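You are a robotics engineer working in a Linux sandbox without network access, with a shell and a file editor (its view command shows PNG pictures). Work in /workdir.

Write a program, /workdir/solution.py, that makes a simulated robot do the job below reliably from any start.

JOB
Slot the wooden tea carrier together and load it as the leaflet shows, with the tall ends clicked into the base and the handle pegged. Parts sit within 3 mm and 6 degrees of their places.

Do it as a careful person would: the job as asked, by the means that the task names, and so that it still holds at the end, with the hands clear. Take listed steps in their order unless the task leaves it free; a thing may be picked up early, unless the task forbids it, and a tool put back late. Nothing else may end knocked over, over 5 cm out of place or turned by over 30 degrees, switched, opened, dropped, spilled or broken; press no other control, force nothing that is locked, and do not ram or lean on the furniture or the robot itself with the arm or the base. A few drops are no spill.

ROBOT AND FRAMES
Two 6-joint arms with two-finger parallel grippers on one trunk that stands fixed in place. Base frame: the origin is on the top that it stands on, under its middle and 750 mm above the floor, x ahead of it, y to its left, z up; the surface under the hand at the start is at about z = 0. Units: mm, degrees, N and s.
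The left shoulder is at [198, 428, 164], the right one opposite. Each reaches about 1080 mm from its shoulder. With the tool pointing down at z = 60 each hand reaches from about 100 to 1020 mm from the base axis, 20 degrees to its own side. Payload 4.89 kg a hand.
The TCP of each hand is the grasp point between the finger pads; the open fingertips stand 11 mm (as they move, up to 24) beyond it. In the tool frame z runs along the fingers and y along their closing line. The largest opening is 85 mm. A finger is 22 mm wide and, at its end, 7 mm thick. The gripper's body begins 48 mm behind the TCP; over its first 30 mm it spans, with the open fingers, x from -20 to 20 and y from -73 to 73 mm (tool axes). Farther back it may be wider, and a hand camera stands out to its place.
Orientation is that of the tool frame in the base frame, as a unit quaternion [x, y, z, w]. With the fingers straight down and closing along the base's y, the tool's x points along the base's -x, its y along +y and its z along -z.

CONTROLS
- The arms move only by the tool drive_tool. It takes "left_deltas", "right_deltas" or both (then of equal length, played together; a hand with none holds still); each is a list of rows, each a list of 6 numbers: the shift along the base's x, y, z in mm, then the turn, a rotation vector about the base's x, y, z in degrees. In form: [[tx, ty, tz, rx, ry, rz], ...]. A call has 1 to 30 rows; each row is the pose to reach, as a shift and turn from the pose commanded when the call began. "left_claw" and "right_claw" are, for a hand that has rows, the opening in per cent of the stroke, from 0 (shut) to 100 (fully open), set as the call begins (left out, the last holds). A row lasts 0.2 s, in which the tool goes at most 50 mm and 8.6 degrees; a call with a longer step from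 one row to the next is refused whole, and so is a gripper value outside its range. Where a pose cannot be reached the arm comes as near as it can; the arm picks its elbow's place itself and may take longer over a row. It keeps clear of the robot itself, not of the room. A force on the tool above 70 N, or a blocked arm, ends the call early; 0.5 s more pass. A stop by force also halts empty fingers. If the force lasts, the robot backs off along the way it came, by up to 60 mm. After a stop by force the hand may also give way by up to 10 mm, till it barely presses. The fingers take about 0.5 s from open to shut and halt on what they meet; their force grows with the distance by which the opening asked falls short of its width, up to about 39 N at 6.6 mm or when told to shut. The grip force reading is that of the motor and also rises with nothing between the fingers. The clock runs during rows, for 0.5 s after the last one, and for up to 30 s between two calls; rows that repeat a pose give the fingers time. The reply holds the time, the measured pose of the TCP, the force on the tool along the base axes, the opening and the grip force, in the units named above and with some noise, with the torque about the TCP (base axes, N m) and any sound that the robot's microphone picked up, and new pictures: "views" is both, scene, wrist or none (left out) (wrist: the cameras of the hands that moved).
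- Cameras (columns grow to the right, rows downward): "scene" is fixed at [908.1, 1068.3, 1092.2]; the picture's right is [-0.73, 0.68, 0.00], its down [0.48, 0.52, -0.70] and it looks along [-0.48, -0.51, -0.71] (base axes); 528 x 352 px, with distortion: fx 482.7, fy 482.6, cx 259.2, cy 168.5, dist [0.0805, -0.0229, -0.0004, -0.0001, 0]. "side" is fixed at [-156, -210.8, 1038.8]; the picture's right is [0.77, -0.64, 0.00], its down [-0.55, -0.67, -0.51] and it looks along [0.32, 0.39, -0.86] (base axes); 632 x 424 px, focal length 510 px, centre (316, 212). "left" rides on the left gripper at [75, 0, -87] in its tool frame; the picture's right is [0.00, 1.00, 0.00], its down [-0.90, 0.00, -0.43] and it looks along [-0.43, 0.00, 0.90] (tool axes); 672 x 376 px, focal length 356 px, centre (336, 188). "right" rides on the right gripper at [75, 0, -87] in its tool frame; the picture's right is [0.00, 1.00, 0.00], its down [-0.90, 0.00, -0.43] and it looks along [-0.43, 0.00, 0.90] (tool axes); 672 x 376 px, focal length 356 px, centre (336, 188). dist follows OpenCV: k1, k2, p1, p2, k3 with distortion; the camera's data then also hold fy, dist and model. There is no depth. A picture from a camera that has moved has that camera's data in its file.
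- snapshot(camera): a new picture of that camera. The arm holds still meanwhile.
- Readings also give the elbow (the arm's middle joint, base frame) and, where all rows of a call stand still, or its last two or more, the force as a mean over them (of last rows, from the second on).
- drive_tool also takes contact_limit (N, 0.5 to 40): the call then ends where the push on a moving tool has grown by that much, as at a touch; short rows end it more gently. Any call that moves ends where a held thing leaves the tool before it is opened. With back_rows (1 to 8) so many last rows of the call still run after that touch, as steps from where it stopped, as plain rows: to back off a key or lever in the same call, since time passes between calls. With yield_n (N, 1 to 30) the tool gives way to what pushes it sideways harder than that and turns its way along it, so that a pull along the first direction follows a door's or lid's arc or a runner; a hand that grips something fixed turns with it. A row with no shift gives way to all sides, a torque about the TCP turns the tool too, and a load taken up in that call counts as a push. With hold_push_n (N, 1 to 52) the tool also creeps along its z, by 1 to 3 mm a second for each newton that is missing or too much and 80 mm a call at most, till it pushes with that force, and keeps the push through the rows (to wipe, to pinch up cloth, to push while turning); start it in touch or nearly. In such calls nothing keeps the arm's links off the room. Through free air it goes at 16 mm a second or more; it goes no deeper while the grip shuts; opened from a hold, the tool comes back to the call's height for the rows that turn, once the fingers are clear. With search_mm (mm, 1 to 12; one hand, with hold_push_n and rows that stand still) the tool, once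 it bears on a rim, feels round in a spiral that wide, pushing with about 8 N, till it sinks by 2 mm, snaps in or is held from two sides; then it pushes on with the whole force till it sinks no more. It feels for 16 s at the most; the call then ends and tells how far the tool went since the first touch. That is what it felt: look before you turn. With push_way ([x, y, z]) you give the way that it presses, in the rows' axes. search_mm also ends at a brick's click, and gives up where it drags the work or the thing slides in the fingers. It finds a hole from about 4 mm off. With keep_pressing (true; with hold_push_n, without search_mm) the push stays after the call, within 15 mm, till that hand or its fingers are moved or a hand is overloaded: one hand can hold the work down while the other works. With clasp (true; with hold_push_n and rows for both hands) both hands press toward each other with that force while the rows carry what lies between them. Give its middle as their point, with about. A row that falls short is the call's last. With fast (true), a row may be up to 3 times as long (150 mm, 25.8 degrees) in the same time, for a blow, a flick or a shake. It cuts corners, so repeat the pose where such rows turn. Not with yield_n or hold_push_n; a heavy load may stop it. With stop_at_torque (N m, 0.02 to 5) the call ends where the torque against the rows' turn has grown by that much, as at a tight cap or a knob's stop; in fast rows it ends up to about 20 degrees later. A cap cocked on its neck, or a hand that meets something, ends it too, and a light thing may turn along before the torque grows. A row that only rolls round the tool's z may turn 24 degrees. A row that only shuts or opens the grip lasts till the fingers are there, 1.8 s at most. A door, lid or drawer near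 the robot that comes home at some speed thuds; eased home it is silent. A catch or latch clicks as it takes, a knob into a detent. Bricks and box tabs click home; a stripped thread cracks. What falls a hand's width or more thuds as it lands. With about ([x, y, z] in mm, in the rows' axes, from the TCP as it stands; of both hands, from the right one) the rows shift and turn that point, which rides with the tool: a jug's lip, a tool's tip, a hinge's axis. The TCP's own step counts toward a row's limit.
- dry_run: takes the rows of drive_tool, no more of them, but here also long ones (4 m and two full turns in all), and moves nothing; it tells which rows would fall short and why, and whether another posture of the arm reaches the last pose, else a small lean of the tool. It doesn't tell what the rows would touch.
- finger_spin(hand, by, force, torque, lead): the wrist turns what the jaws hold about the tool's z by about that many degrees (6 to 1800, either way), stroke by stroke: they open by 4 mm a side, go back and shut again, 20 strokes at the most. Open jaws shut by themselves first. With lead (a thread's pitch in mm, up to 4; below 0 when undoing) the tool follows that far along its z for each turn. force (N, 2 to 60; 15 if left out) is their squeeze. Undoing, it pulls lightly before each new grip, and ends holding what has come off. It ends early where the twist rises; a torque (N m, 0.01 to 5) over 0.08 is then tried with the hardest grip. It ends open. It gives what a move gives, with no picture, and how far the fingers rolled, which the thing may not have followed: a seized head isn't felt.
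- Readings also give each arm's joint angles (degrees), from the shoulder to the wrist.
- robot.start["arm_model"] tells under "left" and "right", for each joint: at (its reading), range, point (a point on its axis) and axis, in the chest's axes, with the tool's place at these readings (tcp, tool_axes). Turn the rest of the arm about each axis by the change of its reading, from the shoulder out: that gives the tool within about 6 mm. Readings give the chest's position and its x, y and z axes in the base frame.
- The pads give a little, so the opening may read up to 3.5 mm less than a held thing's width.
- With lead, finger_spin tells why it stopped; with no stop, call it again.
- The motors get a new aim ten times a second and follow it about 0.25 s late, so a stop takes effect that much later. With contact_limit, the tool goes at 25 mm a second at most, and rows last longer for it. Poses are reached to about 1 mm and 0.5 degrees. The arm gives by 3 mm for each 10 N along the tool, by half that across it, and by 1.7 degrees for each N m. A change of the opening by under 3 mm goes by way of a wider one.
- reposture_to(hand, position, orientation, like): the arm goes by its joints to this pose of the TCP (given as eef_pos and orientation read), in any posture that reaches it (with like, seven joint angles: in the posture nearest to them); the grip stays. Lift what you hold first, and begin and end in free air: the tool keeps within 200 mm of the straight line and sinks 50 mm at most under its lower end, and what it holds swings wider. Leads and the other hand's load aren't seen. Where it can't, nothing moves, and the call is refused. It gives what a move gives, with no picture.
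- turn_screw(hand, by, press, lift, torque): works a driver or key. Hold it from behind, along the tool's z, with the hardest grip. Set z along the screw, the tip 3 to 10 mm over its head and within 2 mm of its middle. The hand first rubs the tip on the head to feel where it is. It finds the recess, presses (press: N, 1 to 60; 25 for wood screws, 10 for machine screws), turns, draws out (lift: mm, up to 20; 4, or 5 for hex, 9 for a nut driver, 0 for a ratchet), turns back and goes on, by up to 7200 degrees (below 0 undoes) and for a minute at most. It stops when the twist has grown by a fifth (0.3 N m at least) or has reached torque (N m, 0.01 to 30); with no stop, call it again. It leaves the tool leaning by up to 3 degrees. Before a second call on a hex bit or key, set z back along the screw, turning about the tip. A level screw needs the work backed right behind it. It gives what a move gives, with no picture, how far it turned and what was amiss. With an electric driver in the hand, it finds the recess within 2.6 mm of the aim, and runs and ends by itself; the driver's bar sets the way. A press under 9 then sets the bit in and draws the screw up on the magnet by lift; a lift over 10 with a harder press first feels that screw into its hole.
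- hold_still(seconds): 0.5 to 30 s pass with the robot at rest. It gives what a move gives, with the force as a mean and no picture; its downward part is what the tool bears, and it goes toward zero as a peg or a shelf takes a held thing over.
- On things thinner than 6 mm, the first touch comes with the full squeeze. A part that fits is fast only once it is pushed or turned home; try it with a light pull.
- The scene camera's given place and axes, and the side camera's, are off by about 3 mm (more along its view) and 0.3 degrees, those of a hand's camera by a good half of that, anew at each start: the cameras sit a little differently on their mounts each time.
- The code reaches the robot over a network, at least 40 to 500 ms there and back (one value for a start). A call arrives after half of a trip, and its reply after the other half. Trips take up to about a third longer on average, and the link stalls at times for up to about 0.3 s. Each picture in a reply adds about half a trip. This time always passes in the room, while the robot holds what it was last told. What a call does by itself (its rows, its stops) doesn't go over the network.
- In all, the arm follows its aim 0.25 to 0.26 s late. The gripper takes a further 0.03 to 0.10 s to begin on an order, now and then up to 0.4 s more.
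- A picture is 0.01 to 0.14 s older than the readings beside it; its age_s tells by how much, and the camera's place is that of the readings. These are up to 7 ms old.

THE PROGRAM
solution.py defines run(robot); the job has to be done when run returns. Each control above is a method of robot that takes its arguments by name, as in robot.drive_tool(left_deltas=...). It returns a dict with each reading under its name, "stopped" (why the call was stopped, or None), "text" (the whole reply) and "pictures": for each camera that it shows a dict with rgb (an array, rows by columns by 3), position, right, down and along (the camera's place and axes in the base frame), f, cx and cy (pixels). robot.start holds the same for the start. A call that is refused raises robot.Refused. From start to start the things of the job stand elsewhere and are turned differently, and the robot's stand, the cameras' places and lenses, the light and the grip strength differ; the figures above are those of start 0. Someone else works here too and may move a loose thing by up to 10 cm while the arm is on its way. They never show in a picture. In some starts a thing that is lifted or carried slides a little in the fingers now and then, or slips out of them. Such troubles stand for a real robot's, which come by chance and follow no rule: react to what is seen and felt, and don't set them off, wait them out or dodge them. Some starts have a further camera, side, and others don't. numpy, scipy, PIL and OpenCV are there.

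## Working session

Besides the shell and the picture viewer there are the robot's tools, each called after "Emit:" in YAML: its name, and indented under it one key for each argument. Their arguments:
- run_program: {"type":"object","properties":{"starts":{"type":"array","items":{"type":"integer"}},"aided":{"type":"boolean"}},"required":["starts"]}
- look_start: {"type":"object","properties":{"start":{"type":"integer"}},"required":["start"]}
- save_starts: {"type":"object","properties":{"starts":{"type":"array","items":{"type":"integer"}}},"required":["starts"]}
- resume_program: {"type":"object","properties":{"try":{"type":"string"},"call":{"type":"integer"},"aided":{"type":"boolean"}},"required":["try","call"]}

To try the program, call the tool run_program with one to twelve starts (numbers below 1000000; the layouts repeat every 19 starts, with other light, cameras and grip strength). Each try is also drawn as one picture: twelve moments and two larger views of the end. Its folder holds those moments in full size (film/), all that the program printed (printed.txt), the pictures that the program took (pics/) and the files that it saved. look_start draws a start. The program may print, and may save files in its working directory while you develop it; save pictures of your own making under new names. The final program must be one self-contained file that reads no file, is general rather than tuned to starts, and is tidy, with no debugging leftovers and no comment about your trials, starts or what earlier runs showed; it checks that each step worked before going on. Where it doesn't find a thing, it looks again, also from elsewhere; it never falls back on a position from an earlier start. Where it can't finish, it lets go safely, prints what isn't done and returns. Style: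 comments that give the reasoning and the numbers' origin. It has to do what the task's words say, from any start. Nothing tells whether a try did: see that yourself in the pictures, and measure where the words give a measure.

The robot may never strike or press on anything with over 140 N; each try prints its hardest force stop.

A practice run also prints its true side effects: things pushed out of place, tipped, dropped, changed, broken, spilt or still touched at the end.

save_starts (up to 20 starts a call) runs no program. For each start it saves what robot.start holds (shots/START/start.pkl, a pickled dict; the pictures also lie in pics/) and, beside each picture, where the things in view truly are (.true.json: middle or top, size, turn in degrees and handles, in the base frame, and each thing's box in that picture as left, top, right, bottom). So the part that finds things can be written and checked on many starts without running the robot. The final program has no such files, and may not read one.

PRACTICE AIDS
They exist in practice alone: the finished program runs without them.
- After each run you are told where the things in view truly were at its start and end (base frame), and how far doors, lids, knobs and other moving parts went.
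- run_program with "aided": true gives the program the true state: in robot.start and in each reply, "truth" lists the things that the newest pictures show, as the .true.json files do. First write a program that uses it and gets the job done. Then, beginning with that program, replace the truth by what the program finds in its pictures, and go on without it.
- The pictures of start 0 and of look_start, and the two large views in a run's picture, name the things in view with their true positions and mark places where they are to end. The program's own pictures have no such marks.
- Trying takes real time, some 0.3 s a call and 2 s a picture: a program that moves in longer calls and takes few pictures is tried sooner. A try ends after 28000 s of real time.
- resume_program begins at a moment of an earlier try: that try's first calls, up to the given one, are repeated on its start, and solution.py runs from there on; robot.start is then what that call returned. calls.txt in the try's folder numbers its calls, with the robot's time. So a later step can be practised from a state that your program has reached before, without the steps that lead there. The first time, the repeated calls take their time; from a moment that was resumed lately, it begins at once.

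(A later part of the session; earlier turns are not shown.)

```bash
cd /workdir; cat build.sh; wc -l src/*.py dev/*.py; cat src/a_geometry.py
```

```text
#!/bin/bash
# usage: build.sh [dev files...]
cd /workdir && cat src/*.py "$@" > solution.py && python3 -m py_compile solution.py && wc -l solution.py
  384 src/a_geometry.py
  199 src/b_arms.py
  281 src/c_motion.py
  258 src/d_vision.py
  148 src/e_survey.py
  150 src/f_plan.py
   47 src/g_job.py
   54 dev/base.py
   17 dev/e1.py
   39 dev/e2.py
   54 dev/e3.py
   22 dev/e4.py
   40 dev/e5.py
   22 dev/fake.py
   43 dev/g1.py
   15 dev/s1.py
   17 dev/show.py
   25 dev/truth.py
   35 dev/util.py
   34 dev/vt.py
 1884 total
"""Slots the wooden tea carrier together and loads it, in the leaflet's order.

The hand cameras find the parts and fit their edge models. Each grasp and path is chosen with
a model of both arms and of what stands on the table. Joints are made by feel, because their
play (0.4 mm a side) is finer than the arms' steps, and each is checked before the next one.
Units: mm, degrees, N. A pose is a 4 x 4 matrix in the base frame unless it is named otherwise.
"""
import functools
import itertools

import cv2
import numpy as np
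from scipy import ndimage
from scipy.spatial import cKDTree
from scipy.spatial.transform import Rotation

X, Y, Z = np.eye(3)


class Trouble(Exception):
    """A step did not work out; the text says what was seen or felt."""


class NoWay(Trouble):
    """No free way was found, or the robot would not follow it; nothing was touched."""


# ---------------------------------------------------------------------------------------------
# Poses
# ---------------------------------------------------------------------------------------------

def pose(x=0.0, y=0.0, z=0.0, yaw=0.0, pitch=0.0, roll=0.0):
    T = np.eye(4)
    T[:3, :3] = Rotation.from_euler("ZYX", [yaw, pitch, roll], degrees=True).as_matrix()
    T[:3, 3] = x, y, z
    return T


def inv(T):
    out = np.eye(4)
    out[:3, :3] = T[:3, :3].T
    out[:3, 3] = -T[:3, :3].T @ T[:3, 3]
    return out


def apply(T, points):
    return np.asarray(points, float) @ T[:3, :3].T + T[:3, 3]


def twist(step):
    """The pose for a shift and a rotation vector, six numbers."""
    T = np.eye(4)
    T[:3, :3] = Rotation.from_rotvec(step[3:], degrees=True).as_matrix()
    T[:3, 3] = step[:3]
    return T


def untwist(T):
    return np.r_[T[:3, 3], Rotation.from_matrix(T[:3, :3]).as_rotvec(degrees=True)]


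def moved(T, shift):
    out = T.copy()
    out[:3, 3] += shift
    return out


def delta(start, end):
    """The shift and turn in base axes from one pose to another: a row of drive_tool."""
    turn = Rotation.from_matrix(end[:3, :3] @ start[:3, :3].T)
    return np.r_[end[:3, 3] - start[:3, 3], turn.as_rotvec(degrees=True)]


def between(start, end, share):
    step = delta(start, end) * share
    T = twist(step)
    T[:3, :3] = T[:3, :3] @ start[:3, :3]
    T[:3, 3] += start[:3, 3]
    return T


def norm(v):
    return np.linalg.norm(v, axis=-1)


def unit(v):
    return v / np.maximum(norm(v), 1e-9)[..., None]


def yaw_of(T):
    return np.degrees(np.arctan2(T[1, 0], T[0, 0]))


def tilt_of(T):
    return np.degrees(np.arccos(np.clip(T[2, 2], -1, 1)))


def wrap(angle, period=360):
    return (angle + period / 2) % period - period / 2


def beads(start, end, spacing):
    """Evenly spaced points from start to end, both included."""
    start, end = np.array(start, float), np.array(end, float)
    return np.linspace(start, end, max(2, int(np.ceil(norm(end - start) / spacing)) + 1))


FINGERS_DOWN = pose(pitch=180)  # the tool's z down and its camera on the side of -x


def tool_at(x, y, z, yaw=0.0, lean=0.0):
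    """A tool pose. A lean above 0 points the fingers away from the camera's side."""
    return pose(x, y, z, yaw, -lean) @ FINGERS_DOWN


# ---------------------------------------------------------------------------------------------
# Shapes: solids to keep clear of, balls for when they are carried, and edges to look for
# ---------------------------------------------------------------------------------------------

def lift_outline(points, axis, level):
    """Points of a flat outline in space; the outline's axes are the two other than `axis`."""
    return np.insert(np.asarray(points, float), axis, level, axis=1)


def outward_normals(outline):
    sides = np.roll(outline, -1, 0) - outline
    area = np.sum(outline[:, 0] * sides[:, 1] - outline[:, 1] * sides[:, 0])
    return unit(np.c_[sides[:, 1], -sides[:, 0]]) * np.sign(area)


class Solid:
    """A convex outline drawn out along one axis from low to high."""

    def __init__(self, outline, axis, low, high):
        outline = np.array(outline, float)
        sides = outward_normals(outline)
        self.normals = np.vstack([lift_outline(sides, axis, 0), np.eye(3)[axis], -np.eye(3)[axis]])
        self.offsets = np.r_[np.sum(sides * outline, 1), high, -low]
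        self.corners = np.vstack([lift_outline(outline, axis, level) for level in (low, high)])

    def distance(self, points):
        heights = points @ self.normals.T - self.offsets
        side, cap = heights[..., :-2].max(-1), heights[..., -2:].max(-1)
        outside = np.hypot(np.maximum(side, 0), np.maximum(cap, 0))
        return outside + np.minimum(np.maximum(side, cap), 0)

    def hides(self, eye, points, grow):
        """Whether the solid, grown all round, stands between the eye and each point."""
        room = self.offsets + grow - self.normals @ eye
        rate = (points - eye) @ self.normals.T
        rate[np.abs(rate) < 1e-9] = 1e-9
        reach = room / rate
        enter = np.where(rate < 0, reach, 0).max(1)
        leave = np.where(rate > 0, reach, 1).min(1)
        return np.maximum(enter, 0) < np.minimum(leave, 1)


def block(x0, x1, y0, y1, z0, z1):
    return Solid([(x0, y0), (x1, y0), (x1, y1), (x0, y1)], 2, z0, z1)


def drum(radius, z0, z1):
    angles = np.radians(np.arange(0, 360, 22.5))
    return Solid(radius * np.c_[np.cos(angles), np.sin(angles)], 2, z0, z1)


def mirrored(half):
    """An outline that is symmetric about its second axis, from its right half."""
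    return list(half) + [(-a, b) for a, b in reversed(half)]


def outline_edges(outline, axis, low, high, hole=False):
    """Edges of a drawn-out outline as (start, end, one face's normal, the other's)."""
    outline = np.array(outline, float)
    sides = lift_outline(outward_normals(outline), axis, 0) * (-1 if hole else 1)
    lower, upper = (lift_outline(outline, axis, level) for level in (low, high))
    cap, edges = np.eye(3)[axis], []
    for i in range(len(outline)):
        j = (i + 1) % len(outline)
        edges += [(lower[i], lower[j], sides[i], -cap), (upper[i], upper[j], sides[i], cap)]
        if sides[i] @ sides[j] < 0.8:
            edges.append((lower[j], upper[j], sides[i], sides[j]))
    return edges


class Shape:
    """A thing's form in its own frame, whose origin is the middle of its foot.

    edges are straight; rings are (x, radius, z, +1 for an outer or -1 for an inner rim, +1 if
    the flat face looks up); walls are (radius, z, radius, z) of turned surfaces, which show
    only their contour.
    """

    def __init__(self, name, solids, balls=(), edges=(), rings=(), walls=(), pitch=4.0):
        self.name, self.solids, self.walls = name, solids, walls
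        self.balls = np.array(balls, float).reshape(-1, 4)
        corners = np.vstack([solid.corners for solid in solids])
        self.low, self.high = corners.min(0), corners.max(0)
        self.middle, self.radius = (self.low + self.high) / 2, norm(self.high - self.low) / 2
        self.round = len(walls) > 0
        rows = []  # point, tangent, two normals, number of the edge
        for number, (start, end, first, second) in enumerate(edges):
            start, end = np.array(start, float), np.array(end, float)
            length = norm(end - start)
            along = (end - start) / length
            if length >= 5:  # shorter edges drown in the blur of their corners
                spacing = pitch if length > 20 else 1.5
                rows += [np.r_[point, along, first, second, number]
                         for point in beads(start + 2 * along, end - 2 * along, spacing)]
        for number, (x, radius, z, outer, up) in enumerate(rings, len(edges)):
            for a in np.linspace(0, 2 * np.pi, int(np.clip(2.5 * radius, 20, 56)), False):
                out = np.array([np.cos(a), np.sin(a), 0])
                rows.append(np.r_[radius * out + (x, 0, z), np.cross(Z, out), outer * out, up * Z,
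                                  number])
        self.samples = np.array(rows).reshape(-1, 13)

    def distance(self, points):
        return np.min([solid.distance(points) for solid in self.solids], 0)

    def edges_seen_from(self, eye):
        """Points, tangents and edge numbers of the edges that face the eye (own frame)."""
        s = self.samples
        sight = unit(eye - s[:, :3])
        s = s[np.maximum(np.sum(sight * s[:, 6:9], 1), np.sum(sight * s[:, 9:12], 1)) > 0.05]
        parts = [s[:, [0, 1, 2, 3, 4, 5, 12]]]
        away, heading = max(norm(eye[:2]), 1e-6), np.arctan2(eye[1], eye[0])
        for number, (r0, z0, r1, z1) in enumerate(self.walls):
            # The contour lies where the wall's normal is square to the line of sight.
            slope = (r1 - r0) / (z1 - z0)
            cosine = (r0 + slope * (eye[2] - z0)) / away
            for side in (-1, 1) if abs(cosine) < 0.95 else ():
                a = heading + side * np.arccos(cosine)
                ends = [np.array([r * np.cos(a), r * np.sin(a), z]) for r, z in ((r0, z0), (r1, z1))]
                points = beads(*ends, 2.5)
                tail = np.r_[unit(ends[1] - ends[0]), -3 * number - side - 2]
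                parts.append(np.c_[points, np.tile(tail, (len(points), 1))])
        s = np.vstack(parts)
        return s[:, :3], s[:, 3:6], s[:, 6]


def balls_along(path, radius, spacing):
    return [(*point, radius) for start, end in zip(path, path[1:])
            for point in beads(start, end, spacing)]


# The kit's sizes, measured on hand-camera pictures redrawn on a millimetre grid.
BASE_TOP, GROOVE_FLOOR = 18.0, 8.0
END_GROOVE, CROSS_GROOVE, RAIL_NOTCH = 114.0, 38.0, 74.0  # from the carrier's middle
WINDOW = 115.0     # the middle of a tall end's 20 x 16 window above its foot
PEG_HOLE = 130.0   # from the bar's middle
PEG_SHAFT = 22.0   # the length of a peg below its head
RACK_FLOOR, BAR_REST = 5.0, 24.0  # where boards stand in their racks and the bar lies on its own


def notched(level, depth, places):
    """Outline points, toward -x, of 9 mm notches with 2.5 mm chamfers; depth < 0 cuts down."""
    lip = np.sign(depth) * 2.5
    return [(x + dx, level + dz) for x in sorted(places, reverse=True) for dx, dz in (
        (7, 0), (4.5, lip), (4.5, depth), (-4.5, depth), (-4.5, lip), (-7, 0))]


def board(name, outline, pieces, holes=()):
    """An 8 mm board along x. The solid pieces are convex and leave the notches filled."""
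    edges = outline_edges(outline, 1, -4, 4)
    for hole in holes:
        edges += outline_edges(hole, 1, -4, 4, hole=True)
    balls = []
    for piece in pieces:
        piece = np.array(piece, float)
        inner = lift_outline(piece - 4 * np.sign(piece - piece.mean(0)), 1, 0)
        balls += balls_along([*inner, inner[0]], 4.5, 14)
    return Shape(name, [Solid(piece, 1, -4, 4) for piece in pieces], balls, edges)


def plain_board(name, half, height, top=(), bottom=()):
    outline = ([(half, 0), (half, height)] + notched(height, -21, top)
               + [(-half, height), (-half, 0)] + notched(0, 21.5, bottom)[::-1])
    return board(name, outline, [mirrored([(half, 0), (half, height)])])


def tall_end():
    neck = [(25, 100), (22.5, 125), (19.5, 131), (13, 134)]
    outline = mirrored([(90, 0), (90, 52)] + notched(52, -21, [RAIL_NOTCH]) + [(55, 52)] + neck)
    pieces = [mirrored([(90, 0), (90, 52)]), mirrored([(55, 52), (25, 100)]), mirrored(neck)]
    return board("tall end", outline, pieces, [mirrored([(10, WINDOW - 8), (10, WINDOW + 8)])])


def grooved_base():
    def top_edges(x, half_x, half_y, hole):
        outline = [(x + a * half_x, b * half_y) for a, b in ((-1, -1), (1, -1), (1, 1), (-1, 1))]
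        edges = outline_edges(outline, 2, 0, BASE_TOP, hole)
        return [edge for edge in edges if min(edge[0][2], edge[1][2]) > 0]

    edges = top_edges(0, 134, 98, False)
    for x in (-END_GROOVE, -CROSS_GROOVE, CROSS_GROOVE, END_GROOVE):
        edges += top_edges(x, 4.5, 90.6, True)
    rim = [(x, y, 10) for x, y in ((-125, -89), (125, -89), (125, 89), (-125, 89), (-125, -89))]
    return Shape("base", [block(-134, 134, -98, 98, 0, BASE_TOP)], balls_along(rim, 9.5, 12), edges)


def handle_bar():
    outline = mirrored([(146, -9), (149, -6), (149, 6), (146, 9)])
    edges = outline_edges(outline, 2, 0, 14)
    edges = [edge for edge in edges if max(abs(edge[0][0]), abs(edge[1][0])) < 149]
    for end in (-1, 1):  # the tips are chamfered by 3 mm all round
        edges += [((149 * end, -6, z), (149 * end, 6, z), end * X, up * Z)
                  for z, up in ((11, 1), (3, -1))]
        edges += [((149 * end, 6 * side, 3), (149 * end, 6 * side, 11), end * X, side * Y)
                  for side in (-1, 1)]
    return Shape("handle bar", [block(-146, 146, -9, 9, 0, 14)],
                 balls_along([(-141, 0, 7), (141, 0, 7)], 9, 12), edges,
                 rings=[(x, 4.4, 14, -1, 1) for x in (-PEG_HOLE, PEG_HOLE)])


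def rack(name, half_x, half_y, height):
    outline = mirrored([(half_x, -half_y), (half_x, half_y)])
    edges = [edge for edge in outline_edges(outline, 2, 0, height) if edge[3][2] > 0]
    return Shape(name, [block(-half_x, half_x, -half_y, half_y, 0, height)], edges=edges)


def leaflet():
    """420 x 300 mm, leaning back at 60 degrees over a foot 200 deep; origin under its lower edge."""
    corners = [(0, -210, 2), (0, 210, 2), (150, 210, 262), (150, -210, 262)]
    face = np.array([-0.866, 0, 0.5])
    edges = [(corners[i - 1], corners[i], face, face) for i in range(4)]
    return Shape("leaflet", [Solid([(0, 0), (200, 0), (152, 262), (149, 262)], 1, -210, 210)],
                 edges=edges, pitch=8)


def turned(name, steps, rings, walls, edges=()):
    """A round thing; steps are (radius, z0, z1) of the drums that make it up."""
    balls = []
    for radius, z0, z1 in steps:
        small = min(radius, 6.0, (z1 - z0) / 2)
        count = 1 if small == radius else int(np.ceil(radius / 2))
        for a in np.linspace(0, 2 * np.pi, count, False):
            foot = (radius - small) * np.array([np.cos(a), np.sin(a), 0])
            balls += balls_along([foot + (z0 + small) * Z, foot + (z1 - small) * Z], small, 16)
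    return Shape(name, [drum(*step) for step in steps], balls, edges,
                 [(0, *ring) for ring in rings], walls)


def creamer():
    """A belly under a flared rim, which is drawn out toward +x for the spout."""
    rim = [(28, -2.5), (28, 2.5)] + [(21.8 * np.cos(a), 21.8 * np.sin(a))
                                     for a in np.radians(np.linspace(44, 316, 15))]
    edges = [edge for edge in outline_edges(rim, 2, 0, 74) if edge[3][2] > 0]
    return turned("creamer", [(26.5, 0, 42), (22.5, 42, 74)], [],
                  [(26.5, 9, 26.5, 22), (26, 29, 21, 48)], edges)


BASE, TALL_END, BAR, LEAFLET = grooved_base(), tall_end(), handle_bar(), leaflet()
CROSS = plain_board("cross board", 90, 52, top=(-RAIL_NOTCH, 0, RAIL_NOTCH))
CENTRE = plain_board("centre board", 108, 42, bottom=(-CROSS_GROOVE, CROSS_GROOVE))
RAIL = plain_board("side rail", 128, 42,
                   bottom=(-END_GROOVE, -CROSS_GROOVE, CROSS_GROOVE, END_GROOVE))
END_RACK, RAIL_RACK = rack("end rack", 99, 77, 18), rack("rail rack", 135, 57, 18)
BAR_RACK = Shape("bar rack", [block(-110, 110, -54, 54, 0, BAR_REST)])  # 72 wide, on either side
PEG = turned("peg", [(4, 0, PEG_SHAFT), (7.5, PEG_SHAFT, 50)],
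             [(7.2, 49, 1, 1), (7.3, PEG_SHAFT + 0.5, 1, -1)], [(7.5, 25, 7.5, 46), (4, 6, 4, 20)])
CUP = turned("cup", [(22, 0, 20), (25.5, 20, 40), (27.5, 40, 68)],
             [(27.5, 68, 1, 1), (24.3, 68, -1, 1)], [(22.5, 4, 27.3, 40), (27.5, 44, 27.5, 65)])
POT = turned("sugar pot", [(27, 0, 58)],
             [(27, 58, 1, 1), (23.5, 58, -1, 1), (26.5, 1.5, 1, -1)], [(27, 5, 27, 55)])
CREAMER = creamer()
LID = turned("lid", [(27, 0, 10), (7.5, 10, 27)],
             [(27, 6.5, 1, 1), (7.3, 26, 1, 1)], [(7.5, 15, 7.5, 24)])

# The camera mast between the arms: foot, bracket and pole.
MAST = Shape("mast", [drum(56, 0, 75), block(-120, 80, -34, 34, 70, 112),
                      Solid([(-21, 100), (15, 100), (-210, 1050), (-246, 1050)], 1, -18, 18)])


class Thing:
    """Something on the table, in a hand or in the carrier, and where it is believed to be."""

    def __init__(self, shape, at):
        self.shape, self.pose = shape, at
        self.name = shape.name
        self.group = [self]  # the things that it stands in or with, itself included

    @property
    def middle(self):
        return apply(self.pose, self.shape.middle)
```

```bash
cd /workdir; cat src/b_arms.py src/c_motion.py
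```

```text
# ---------------------------------------------------------------------------------------------
# The arms: kinematics and room
# ---------------------------------------------------------------------------------------------

OPEN = 85.0  # the full stroke


def fingertip(gap):
    """How far the tips stand beyond the TCP: the pads swing on 57 mm links, from 24 to 11."""
    return 24 - 54.6 * (1 - np.sqrt(1 - ((gap / 2 - 5.2) / 57.15) ** 2))


def linkage(gap):
    """(y, z) in the tool frame of one finger's root, outer pivot and knuckle."""
    tip = fingertip(gap)
    knuckle = np.interp(gap, (0, 30, OPEN), (56, 61, 65)), -np.interp(gap, (0, 30, OPEN), (63, 72, 86))
    return (gap / 2 + 8, tip - 42), (gap / 2 + 26, tip - 50), knuckle


@functools.cache
def hand_balls(gap):
    """The gripper with its camera as balls in the tool frame, from its silhouettes."""
    tip, (root, pivot, knuckle) = fingertip(gap), linkage(gap)
    balls = [(0, y, z, 20) for y, z in ((-7, -68), (7, -68), (-22, -80), (22, -80))]
    balls += [(25 * np.cos(a), 25 * np.sin(a), -111, 15) for a in np.arange(8) * np.pi / 4]
    balls += [(0, 0, -135, 40), (81, 0, -97, 20), (60, 0, -108, 10), (46, 0, -115, 10),
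              (-39, 0, -95, 19), (-39, 0, -108, 19)]
    for side in (-1, 1):
        for x in (-7.5, 0, 7.5):
            y = side * (gap / 2 + 3.6)
            balls += balls_along([(x, y, tip - 3.6), (x, y, tip - 33)], 3.6, 8)
        for x in (-1, 1):
            y = side * (gap / 2 + 9)
            balls += balls_along([(4 * x, y, tip - 11), (4 * x, y, tip - 34)], 4.7, 8)
            path = [(8.5 * x, side * y, z) for y, z in ((18, -66), root, pivot, knuckle)]
            balls += balls_along(path, 8.5, 14)
    return np.array(balls, float)


@functools.cache
def hand_shape(gap):
    """The gripper as solids in the tool frame, for what it hides."""
    tip, (root, pivot, knuckle) = fingertip(gap), linkage(gap)
    solids = [block(-20, 20, -28, 28, -100, -48), drum(38, -200, -97)]
    for side in (-1, 1):
        def piece(points, half):
            points = np.array(points, np.float32) * np.float32([side, 1])
            return Solid(cv2.convexHull(points)[:, 0], 0, -half, half)

        inner = gap / 2
        solids += [piece([(inner, tip), (inner + 7, tip), (inner, tip - 38), (inner + 7, tip - 38)], 11),
                   piece([(inner + y, tip - z) for y in (7, 14) for z in (5, 45)], 8),
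                   piece([np.add(point, (y, z)) for point in ((18, -66), root, pivot, knuckle)
                          for y in (-7, 7) for z in (-7, 7)], 18)]
    return Shape("hand", solids)


class Arm:
    """One arm: its joints, its gripper and what that holds."""

    def __init__(self, name, model, chest):
        self.name, self.side = name, 1 if name == "right" else -1
        points = np.array(model["point"]) + chest
        self.hub = np.round(points[0])  # on the first axis, level with the shoulder
        across = unit(points[1] - points[0])
        self.offsets = (points[[1, 3, 5]] - points[0]) @ across  # upper arm, forearm, wrist
        self.upper = np.sqrt(norm(points[3] - points[1]) ** 2 - np.diff(self.offsets)[0] ** 2)
        self.fore = norm(points[4] - points[3])
        tcp, fingers = np.array(model["tcp"]) + chest, np.array(model["tool_axes"][2])
        self.tool_length = (tcp - points[5]) @ fingers
        self.wrist = norm(tcp - self.tool_length * fingers - points[5])
        # Limits with 4 degrees to spare, and away from the stretched elbow and the straight
        # wrist, where small tool moves need large joint moves.
        self.limits = np.delete(np.array(model["range"]), 2, 0) + (4, -4)
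        self.limits[2, 0], self.limits[4] = 18, (25, 155)
        self.q, self.tool, self.gap = np.zeros(6), np.eye(4), OPEN
        self.held, self.grip = None, None  # a thing, and its pose in the tool frame
        self.lens = np.eye(4)              # the reported camera in the tool frame
        self.eye = np.eye(4)               # the true camera in the frame of the reported one
        self.level = 0.0                   # what to add to the heights that this arm reports

    def frames(self, q):
        """The joints' places, the shoulder's side and the tool's poses for rows of angles."""
        a = np.radians(np.atleast_2d(q)).T[:, :, None]
        ahead = np.cos(a[0]) * X + self.side * np.sin(a[0]) * Y
        across = self.side * np.cross(Z, ahead)

        def toward(angle):
            return np.sin(angle) * ahead + np.cos(angle) * Z

        elbow = self.hub + self.upper * toward(a[1])
        wrist1 = elbow + self.fore * toward(a[1] + a[2])
        link = toward(a[1] + a[2] - a[3] + np.pi / 2)
        wrist2 = wrist1 + self.offsets[2] * across
        wrist3 = wrist2 + self.wrist * link
        z = np.sin(a[4]) * toward(a[1] + a[2] - a[3] + np.pi) + np.cos(a[4]) * across
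        x = -np.cos(a[5]) * link - self.side * np.sin(a[5]) * np.cross(z, link)
        tools = np.tile(np.eye(4), (len(x), 1, 1))
        tools[:, :3] = np.stack([x, np.cross(z, x), z, wrist3 + self.tool_length * z], 2)
        return (elbow, wrist1, wrist2, wrist3, link, ahead, across), tools

    def tools(self, q):
        return self.frames(q)[1]

    def solve(self, tools):
        """Joint angles in the elbow-up posture for tool poses; NaN where there are none."""
        tools = np.asarray(tools).reshape(-1, 4, 4)
        x, z = tools[:, :3, 0], tools[:, :3, 2]
        w = tools[:, :3, 3] - self.tool_length * z - self.hub
        with np.errstate(invalid="ignore", divide="ignore"):
            share = self.offsets[2] / norm(w[:, :2])
            share[share > 0.85] = np.nan  # the first joint would have to race here
            heading = np.arctan2(w[:, 1], w[:, 0]) - self.side * np.arcsin(share)
            ahead = np.c_[np.cos(heading), np.sin(heading), 0 * heading]
            bend = np.arccos(np.sum(z * self.side * np.cross(Z, ahead), 1))
            pitch = np.arctan2(-np.sum(z * ahead, 1), -z[:, 2])
            link = np.cos(pitch)[:, None] * ahead - np.sin(pitch)[:, None] * Z
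            w = w - self.wrist * link
            out, up = np.sum(w * ahead, 1), w[:, 2]
            elbow = np.arccos((out ** 2 + up ** 2 - self.upper ** 2 - self.fore ** 2)
                              / (2 * self.upper * self.fore))
            shoulder = np.arctan2(out, up) - np.arctan2(self.fore * np.sin(elbow),
                                                        self.upper + self.fore * np.cos(elbow))
            roll = np.arctan2(-self.side * np.sum(x * np.cross(z, link), 1), -np.sum(x * link, 1))
            q = np.degrees(np.c_[self.side * heading, shoulder, elbow, shoulder + elbow - pitch,
                                 bend, roll])
            q[:, 0] = wrap(q[:, 0])
            q[~np.all((q > self.limits[:, 0]) & (q < self.limits[:, 1]), 1)] = np.nan
        return q

    def link_balls(self, q):
        """Balls of the column, upper arm, forearm and wrist for rows of angles, and the tools.

        The radii are those of the housings and tubes as the scene camera shows them; toward the
        elbow they are 20 mm more, since the robot's own guard keeps that much further off there.
        """
        (elbow, wrist1, wrist2, wrist3, link, ahead, across), tools = self.frames(q)
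        hub, z = self.hub + 0 * elbow, tools[:, :3, 2]
        outer, inner = self.offsets[0] * across, self.offsets[1] * across

        def row(start, end, radius, count):
            centres = np.linspace(start, end, count, axis=1)
            return np.concatenate([centres, np.full((len(centres), count, 1), radius)], 2)

        cap = [row(hub + outer + 46 * across + 38 * (np.cos(a) * ahead + np.sin(a) * Z),
                   hub, 22, 1) for a in np.arange(8) * np.pi / 4]
        groups = ([row(hub * (1, 1, 0), hub * (1, 1, 0), 77, 1),
                   row(hub * (1, 1, 0.3), hub + 10 * Z, 64, 5)],
                  [row(hub + 0.5 * outer, hub + outer, 62, 3), *cap,
                   row(hub + outer, elbow + outer, np.linspace(50, 74, 13)[:, None], 13),
                   row(elbow + 1.1 * outer, elbow + inner, 74, 5)],
                  [row(elbow + inner, wrist1 + inner, 42, 13),
                   row(elbow + inner, 0.8 * elbow + 0.2 * wrist1 + inner, 56, 3)],
                  [row(wrist1 - 20 * across, wrist2, 44, 6), row(wrist2 - 22 * link, wrist3, 44, 5),
                   row(wrist3 - 22 * z, wrist3 + 80 * z, 43, 5)])
        return [np.concatenate(group, 1) for group in groups], tools

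    def carried_balls(self, tools, gap, load=None):
        """Balls of the gripper and of its load, (shape, pose in the tool frame), at tool poses."""
        def place(balls):
            centres = balls[:, :3] @ tools[:, :3, :3].transpose(0, 2, 1) + tools[:, None, :3, 3]
            return np.concatenate([centres, np.tile(balls[:, 3:], (len(tools), 1, 1))], 2)

        held = np.zeros((0, 4))
        if load:
            held = np.c_[apply(load[1], load[0].balls[:, :3]), load[0].balls[:, 3]]
        return place(hand_balls(round(gap))), place(held)

    @property
    def load(self):
        return (self.held.shape, self.grip) if self.held else None

    def all_balls(self, q):
        links, tools = self.link_balls(q)
        return np.concatenate([*links, *self.carried_balls(tools, self.gap, self.load)], 1)[0]


def gaps_between(first, second):
    """The least gap, for each configuration, between two sets of balls."""
    if not first.shape[-2] or not second.shape[-2]:
        return np.full(len(first), np.inf)
    a, b = first[..., :3], second[..., :3]
    squares = (np.sum(a * a, -1)[..., None] + np.sum(b * b, -1)[..., None, :]
               - 2 * a @ np.swapaxes(b, -1, -2))
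    gaps = np.sqrt(np.maximum(squares, 0)) - first[..., 3:] - second[..., None, :, 3]
    return gaps.min((-1, -2))


def gaps_to(things, balls, enough=60.0):
    """The least gap, for each configuration, from balls to things; exact up to `enough`."""
    gaps = np.full(balls.shape[:2], enough)
    for thing in things:
        near = norm(balls[..., :3] - thing.middle) - balls[..., 3] < thing.shape.radius + enough
        if near.any():
            found = thing.shape.distance(apply(inv(thing.pose), balls[near][:, :3]))
            gaps[near] = np.minimum(gaps[near], found - balls[near][:, 3])
    return gaps.min(1, initial=enough)


# ---------------------------------------------------------------------------------------------
# Moving
# ---------------------------------------------------------------------------------------------

ROW_SHIFT, ROW_TURN = 45.0, 8.0  # a little under what a row may do
TRAVEL_MARGIN = 20.0   # to things, for fast moves: these cut corners by some 10 mm
ROBOT_MARGIN = 26.0    # the robot's own guard stops the arm at about 20 mm by this model
OVER_ALL = 165.0       # above the tallest thing that somebody may move (a tall end, 142)
TABLE_X = -90.0, 680.0  # a load stays over this part of the table, in case it slips

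# Where the arms do not go: the chairs behind the table and the wall beyond it.
KEEP_OUT = [Thing(Shape("chairs", [block(-900, -260, -1200, 1200, -300, 200)]), np.eye(4)),
            Thing(Shape("wall", [block(860, 1200, -1500, 1500, -300, 1500)]), np.eye(4)),
            Thing(MAST, np.eye(4))]


def sweep(poses, shift=12.0, turn=4.0):
    """Poses close enough together to check the straight runs between the given ones."""
    out = [poses[0]]
    for start, end in zip(poses, poses[1:]):
        step = delta(start, end)
        count = int(np.ceil(max(norm(step[:3]) / shift, norm(step[3:]) / turn, 1)))
        out += [between(start, end, (i + 1) / count) for i in range(count)]
    return np.array(out)


def camera_pose(picture):
    T = np.eye(4)
    T[:3] = np.array([picture[key] for key in ("right", "down", "along", "position")]).T
    T[:3, :3] = Rotation.from_matrix(T[:3, :3]).as_matrix()
    return T


def eased(length):
    """Shares of a run that is `length` full rows long; it starts and ends with short rows."""
    count = int(np.ceil(length + min(1.6, 3 * length) + 1e-6))
    steps = np.minimum(0.25 + 0.4 * np.minimum(np.arange(count), np.arange(count)[::-1]), 1)
    while steps.sum() < length:
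        steps = np.insert(steps, len(steps) // 2, 1.0)
    return np.cumsum(steps) / steps.sum()


class Run:
    """Straight runs of the tool close to things, with the opening and the load that it has.

    `gripped` may touch the fingers, and `bearing` may touch the load.
    """

    def __init__(self, poses, gap, load=None, gripped=(), bearing=(), margin=2.0):
        self.poses, self.gap, self.load = poses, gap, load
        self.gripped, self.bearing, self.margin = gripped, bearing, margin


class Rig:
    """The two arms among the things on the table."""

    def __init__(self, robot):
        self.robot, start = robot, robot.start
        chest = np.array(start["chest position"])
        self.arms = [Arm(name, start["arm_model"][name], chest) for name in ("left", "right")]
        self.things = []
        self.robot_margin = ROBOT_MARGIN
        self.random = np.random.default_rng(0)
        self.read(start)
        for arm in self.arms:
            arm.aim = arm.tool
            arm.lens = inv(arm.tool) @ camera_pose(start["pictures"][arm.name])

    def other(self, arm):
        return self.arms[arm is self.arms[0]]

    def read(self, reply):
        for arm in self.arms:
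            arm.tool = np.eye(4)
            arm.tool[:3, :3] = Rotation.from_quat(reply[arm.name + "_orientation"]).as_matrix()
            arm.tool[:3, 3] = reply[arm.name + "_eef_pos"] + arm.level * Z
            arm.q = np.delete(reply[arm.name + "_joint angles"], 2)
            arm.gap = min(reply[arm.name + "_finger_gap"], OPEN)
            arm.force = np.array(reply[arm.name + "_force"])
            arm.torque = np.array(reply[arm.name + "_wrist_torque"])
            if arm.held:
                arm.held.pose = arm.tool @ arm.grip
        return reply

    # --- room ---

    def slack(self, arm, q, run=None, partner=None):
        """For rows of angles, the clearance beyond what is needed; below 0 they are not free.

        Without a run, the hand is as it is now and needs room to travel. `partner` gives
        the other arm's balls where it is not to be taken as it stands.
        """
        run = run or Run(None, arm.gap, arm.load, margin=TRAVEL_MARGIN)
        other = self.other(arm)
        (column, upper, fore, wrist), tools = arm.link_balls(q)
        hand, load = arm.carried_balls(tools, run.gap, run.load)
        links, end = np.concatenate([upper, fore, wrist], 1), np.concatenate([hand, load], 1)
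        moving = np.concatenate([links, end], 1)
        things = [thing for thing in self.things if thing not in (arm.held, other.held)]
        partner = other.all_balls(other.q) if partner is None else partner
        gaps = [gaps_to(things, links) - 8,
                gaps_to([t for t in things if t not in run.gripped], hand) - run.margin,
                gaps_to([t for t in things if t not in (*run.gripped, *run.bearing)], load)
                - run.margin,
                gaps_to(KEEP_OUT, moving) - 15,
                gaps_between(end, np.concatenate([column, upper], 1)) - self.robot_margin,
                gaps_between(np.concatenate([fore, wrist], 1), column) - self.robot_margin,
                gaps_between(end, fore) - 10,
                gaps_between(moving, partner) - self.robot_margin,
                (links[..., 2] - links[..., 3]).min(1) - 20,
                (hand[..., 2] - hand[..., 3]).min(1) - min(run.margin, 10) + 1]
        if run.load:
            middle = (tools @ run.load[1])[:, 0] @ np.r_[run.load[0].middle, 1]
            gaps += [middle - TABLE_X[0], TABLE_X[1] - middle]
            if not run.bearing:
                gaps.append((load[..., 2] - load[..., 3]).min(1) - run.margin)
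        return np.min(gaps, 0)

    def room_for(self, arm, runs, partner=None):
        """The least slack along the runs, or -inf where the arm cannot follow them."""
        angles = [arm.solve(sweep(run.poses)) for run in runs]
        if any(np.isnan(q).any() or np.abs(np.diff(q, axis=0)).max(initial=0) > 40 for q in angles):
            return -np.inf
        least = np.inf
        for run, q in zip(runs, angles):
            for part in (q[-1:], q[:-1]):  # the end is the likeliest to be tight
                if len(part) and least >= 0:
                    least = min(least, self.slack(arm, part, run, partner).min())
        return least

    def post(self, arm):
        """The balls of an arm that stay where they are however it moves."""
        return arm.link_balls(arm.q)[0][0][0]

    # --- planning ---

    def free(self, arm, path, allowance):
        """Whether a path of straight legs in joint space is free."""
        for start, end in zip(path, path[1:]):
            q = beads(start, end, 3.0)
            for part in (q[1::5], np.delete(q, np.s_[1::5], 0)):
                if not len(part):
                    continue
                # An end that is itself tight may be left or neared, but not made tighter.
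                allowed = np.min([np.where(norm(part - at) < 25, spare, 0) for at, spare in allowance], 0)
                if (self.slack(arm, part) < allowed).any():
                    return False
        return True

    def route(self, arm, goal, wander):
        """Joint angles from here to the goal: straight, else up and over, else by wandering."""
        start = arm.q
        allowance = [(q, min(self.slack(arm, q)[0] - 2, 0)) for q in (start, goal)]
        if self.free(arm, [start, goal], allowance):
            return [start, goal]
        ends = arm.tools(np.array([start, goal]))
        for height in (300, 380, 460, 540):
            lifted = arm.solve([moved(T, max(height - T[2, 3], 0) * Z) for T in ends])
            path = [start, *lifted, goal]
            if not np.isnan(lifted).any() and self.free(arm, path, allowance):
                return path
        trees = [[start]], [[goal]]  # each entry is a path from the tree's root
        for turn in range(wander):
            heading, out = np.radians(self.random.uniform(-180, 180)), self.random.uniform(250, 700)
            spot = arm.hub + out * np.array([np.cos(heading), np.sin(heading), 0])
            q = arm.solve(tool_at(*spot[:2], self.random.uniform(250, 600),
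                                  self.random.uniform(-180, 180)))[0]
            if np.isnan(q[0]) or self.slack(arm, q)[0] < 0:
                continue
            reached = []
            for tree in trees:
                near = sorted(tree, key=lambda path: norm(path[-1] - q))[:3]
                path = next((p for p in near if self.free(arm, [p[-1], q], allowance)), None)
                if path:
                    tree.append(path + [q])
                    reached.append(path)
            if len(reached) == 2:
                return reached[0] + [q] + reached[1][::-1]
        return None

    def rests(self, arm):
        """Joint angles in which the idle arm can wait, hand high, the nearest first."""
        q = [arm.solve(tool_at(*(arm.hub[:2] + out * np.array([np.cos(a), np.sin(a)])), height,
                               np.degrees(a)))[0]
             for a in np.radians(np.arange(-120, 121, 20)) for out, height in ((380, 400), (330, 560))]
        return sorted((a for a in q if not np.isnan(a[0])), key=lambda a: norm(a - arm.q))

    def rest_for(self, arm, runs):
        """Where the other arm can wait while this one makes the runs: angles, or None."""
        other = self.other(arm)
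        if self.room_for(arm, runs) >= 0:
            return other.q
        for q in self.rests(other):
            if (self.room_for(arm, runs, other.all_balls(q)) >= 0
                    and self.slack(other, q, partner=self.post(arm))[0] >= 0):
                return q
        return None

    def travel(self, arm, target, runs=(), alone=False):
        """Takes the hand through free air to a pose. Unless it is to move alone, the other arm
        makes room for the way there and for the runs that are to follow."""
        goal, other = arm.solve(target)[0], self.other(arm)
        if np.isnan(goal[0]):
            raise NoWay(f"the {arm.name} hand cannot reach {target[:3, 3].round()}")
        runs = [*runs, Run([target], arm.gap, arm.load)]
        here = other.q
        for wander in (0, 120):
            for rest in [here] + ([] if alone else self.rests(other)):
                if self.room_for(arm, runs, other.all_balls(rest)) < 0:
                    continue
                aside = [here] if rest is here else self.route(other, rest, 0)
                if aside is None:
                    continue
                other.q = rest
                path = self.route(arm, goal, wander)
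                other.q = here
                if path:
                    self.follow(other, aside)
                    return self.follow(arm, path)
                if wander:
                    wander //= 2
        raise NoWay(f"no free way for the {arm.name} hand to {target[:3, 3].round()}")

    # --- driving ---

    def drive(self, arm, poses, opening=None, **options):
        """One call of drive_tool through the poses. Returns its reply."""
        options[arm.name + "_deltas"] = [delta(arm.aim, T).tolist() for T in poses]
        if opening is not None:
            options[arm.name + "_claw"] = float(np.clip(100 * opening / OPEN, 0, 100))
        reply = self.read(self.robot.drive_tool(**options))
        # Rows count from the pose last commanded. After a stop that is where the tool stands.
        arm.aim = poses[-1]
        if reply["stopped"] or "hold_push_n" in options or "out of reach" in reply["text"]:
            arm.aim = arm.tool
        return reply

    def drive_all(self, arm, poses):
        """Drives through free air; anything that stops the hand there is a trouble."""
        for part in np.array_split(np.array(poses), int(np.ceil(len(poses) / 30))):
            reply = self.drive(arm, part)
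            if reply["stopped"]:
                raise Trouble(f"the {arm.name} hand was stopped on its way: {reply['stopped']}")
            if "out of reach" in reply["text"] and norm(delta(part[-1], arm.tool)) > 3:
                raise NoWay(f"the {arm.name} hand fell short of {part[-1][:3, 3].round()}")

    def follow(self, arm, path):
        poses = []
        for start, end in zip(path, path[1:]):
            if np.abs(end - start).max() < 0.1:
                continue
            tools = arm.tools(np.linspace(start, end, 40))
            steps = np.array([delta(a, b) for a, b in zip(tools, tools[1:])])
            rows = np.r_[0, np.cumsum(np.max([norm(steps[:, :3]) / ROW_SHIFT, norm(steps[:, 3:]) / ROW_TURN,
                                              np.full(39, np.abs(end - start).max() / 39 / 14)], 0))]
            shares = np.interp(eased(rows[-1]) * rows[-1], rows, np.linspace(0, 1, 40))
            poses += list(arm.tools(start + shares[:, None] * (end - start)))
        if poses:
            self.drive_all(arm, poses)

    def line(self, arm, target, speed=ROW_SHIFT):
        """A straight move with rows of `speed` mm at most."""
        step = delta(arm.aim, target)
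        length = max(norm(step[:3]) / speed, norm(step[3:]) / ROW_TURN, 0.01)
        self.drive_all(arm, [between(arm.aim, target, share) for share in eased(length)])

    def settle(self, arm, target, point=(0, 0, 0), within=0.5):
        """Corrects the aim until a point that rides on the tool reads right. The joints stick
        and slip by about 0.7 mm, so three corrections do all that can be done."""
        for _ in range(3):
            off = apply(target, point) - apply(arm.tool, point)
            turn = delta(arm.tool, target)[3:]
            if norm(off) < within and norm(turn) < 0.3:
                break
            self.drive(arm, [target @ inv(arm.tool) @ arm.aim] * 2)

    def open(self, arm, gap):
        if abs(arm.gap - gap) > 1.5:
            self.drive(arm, [arm.aim], gap)
```

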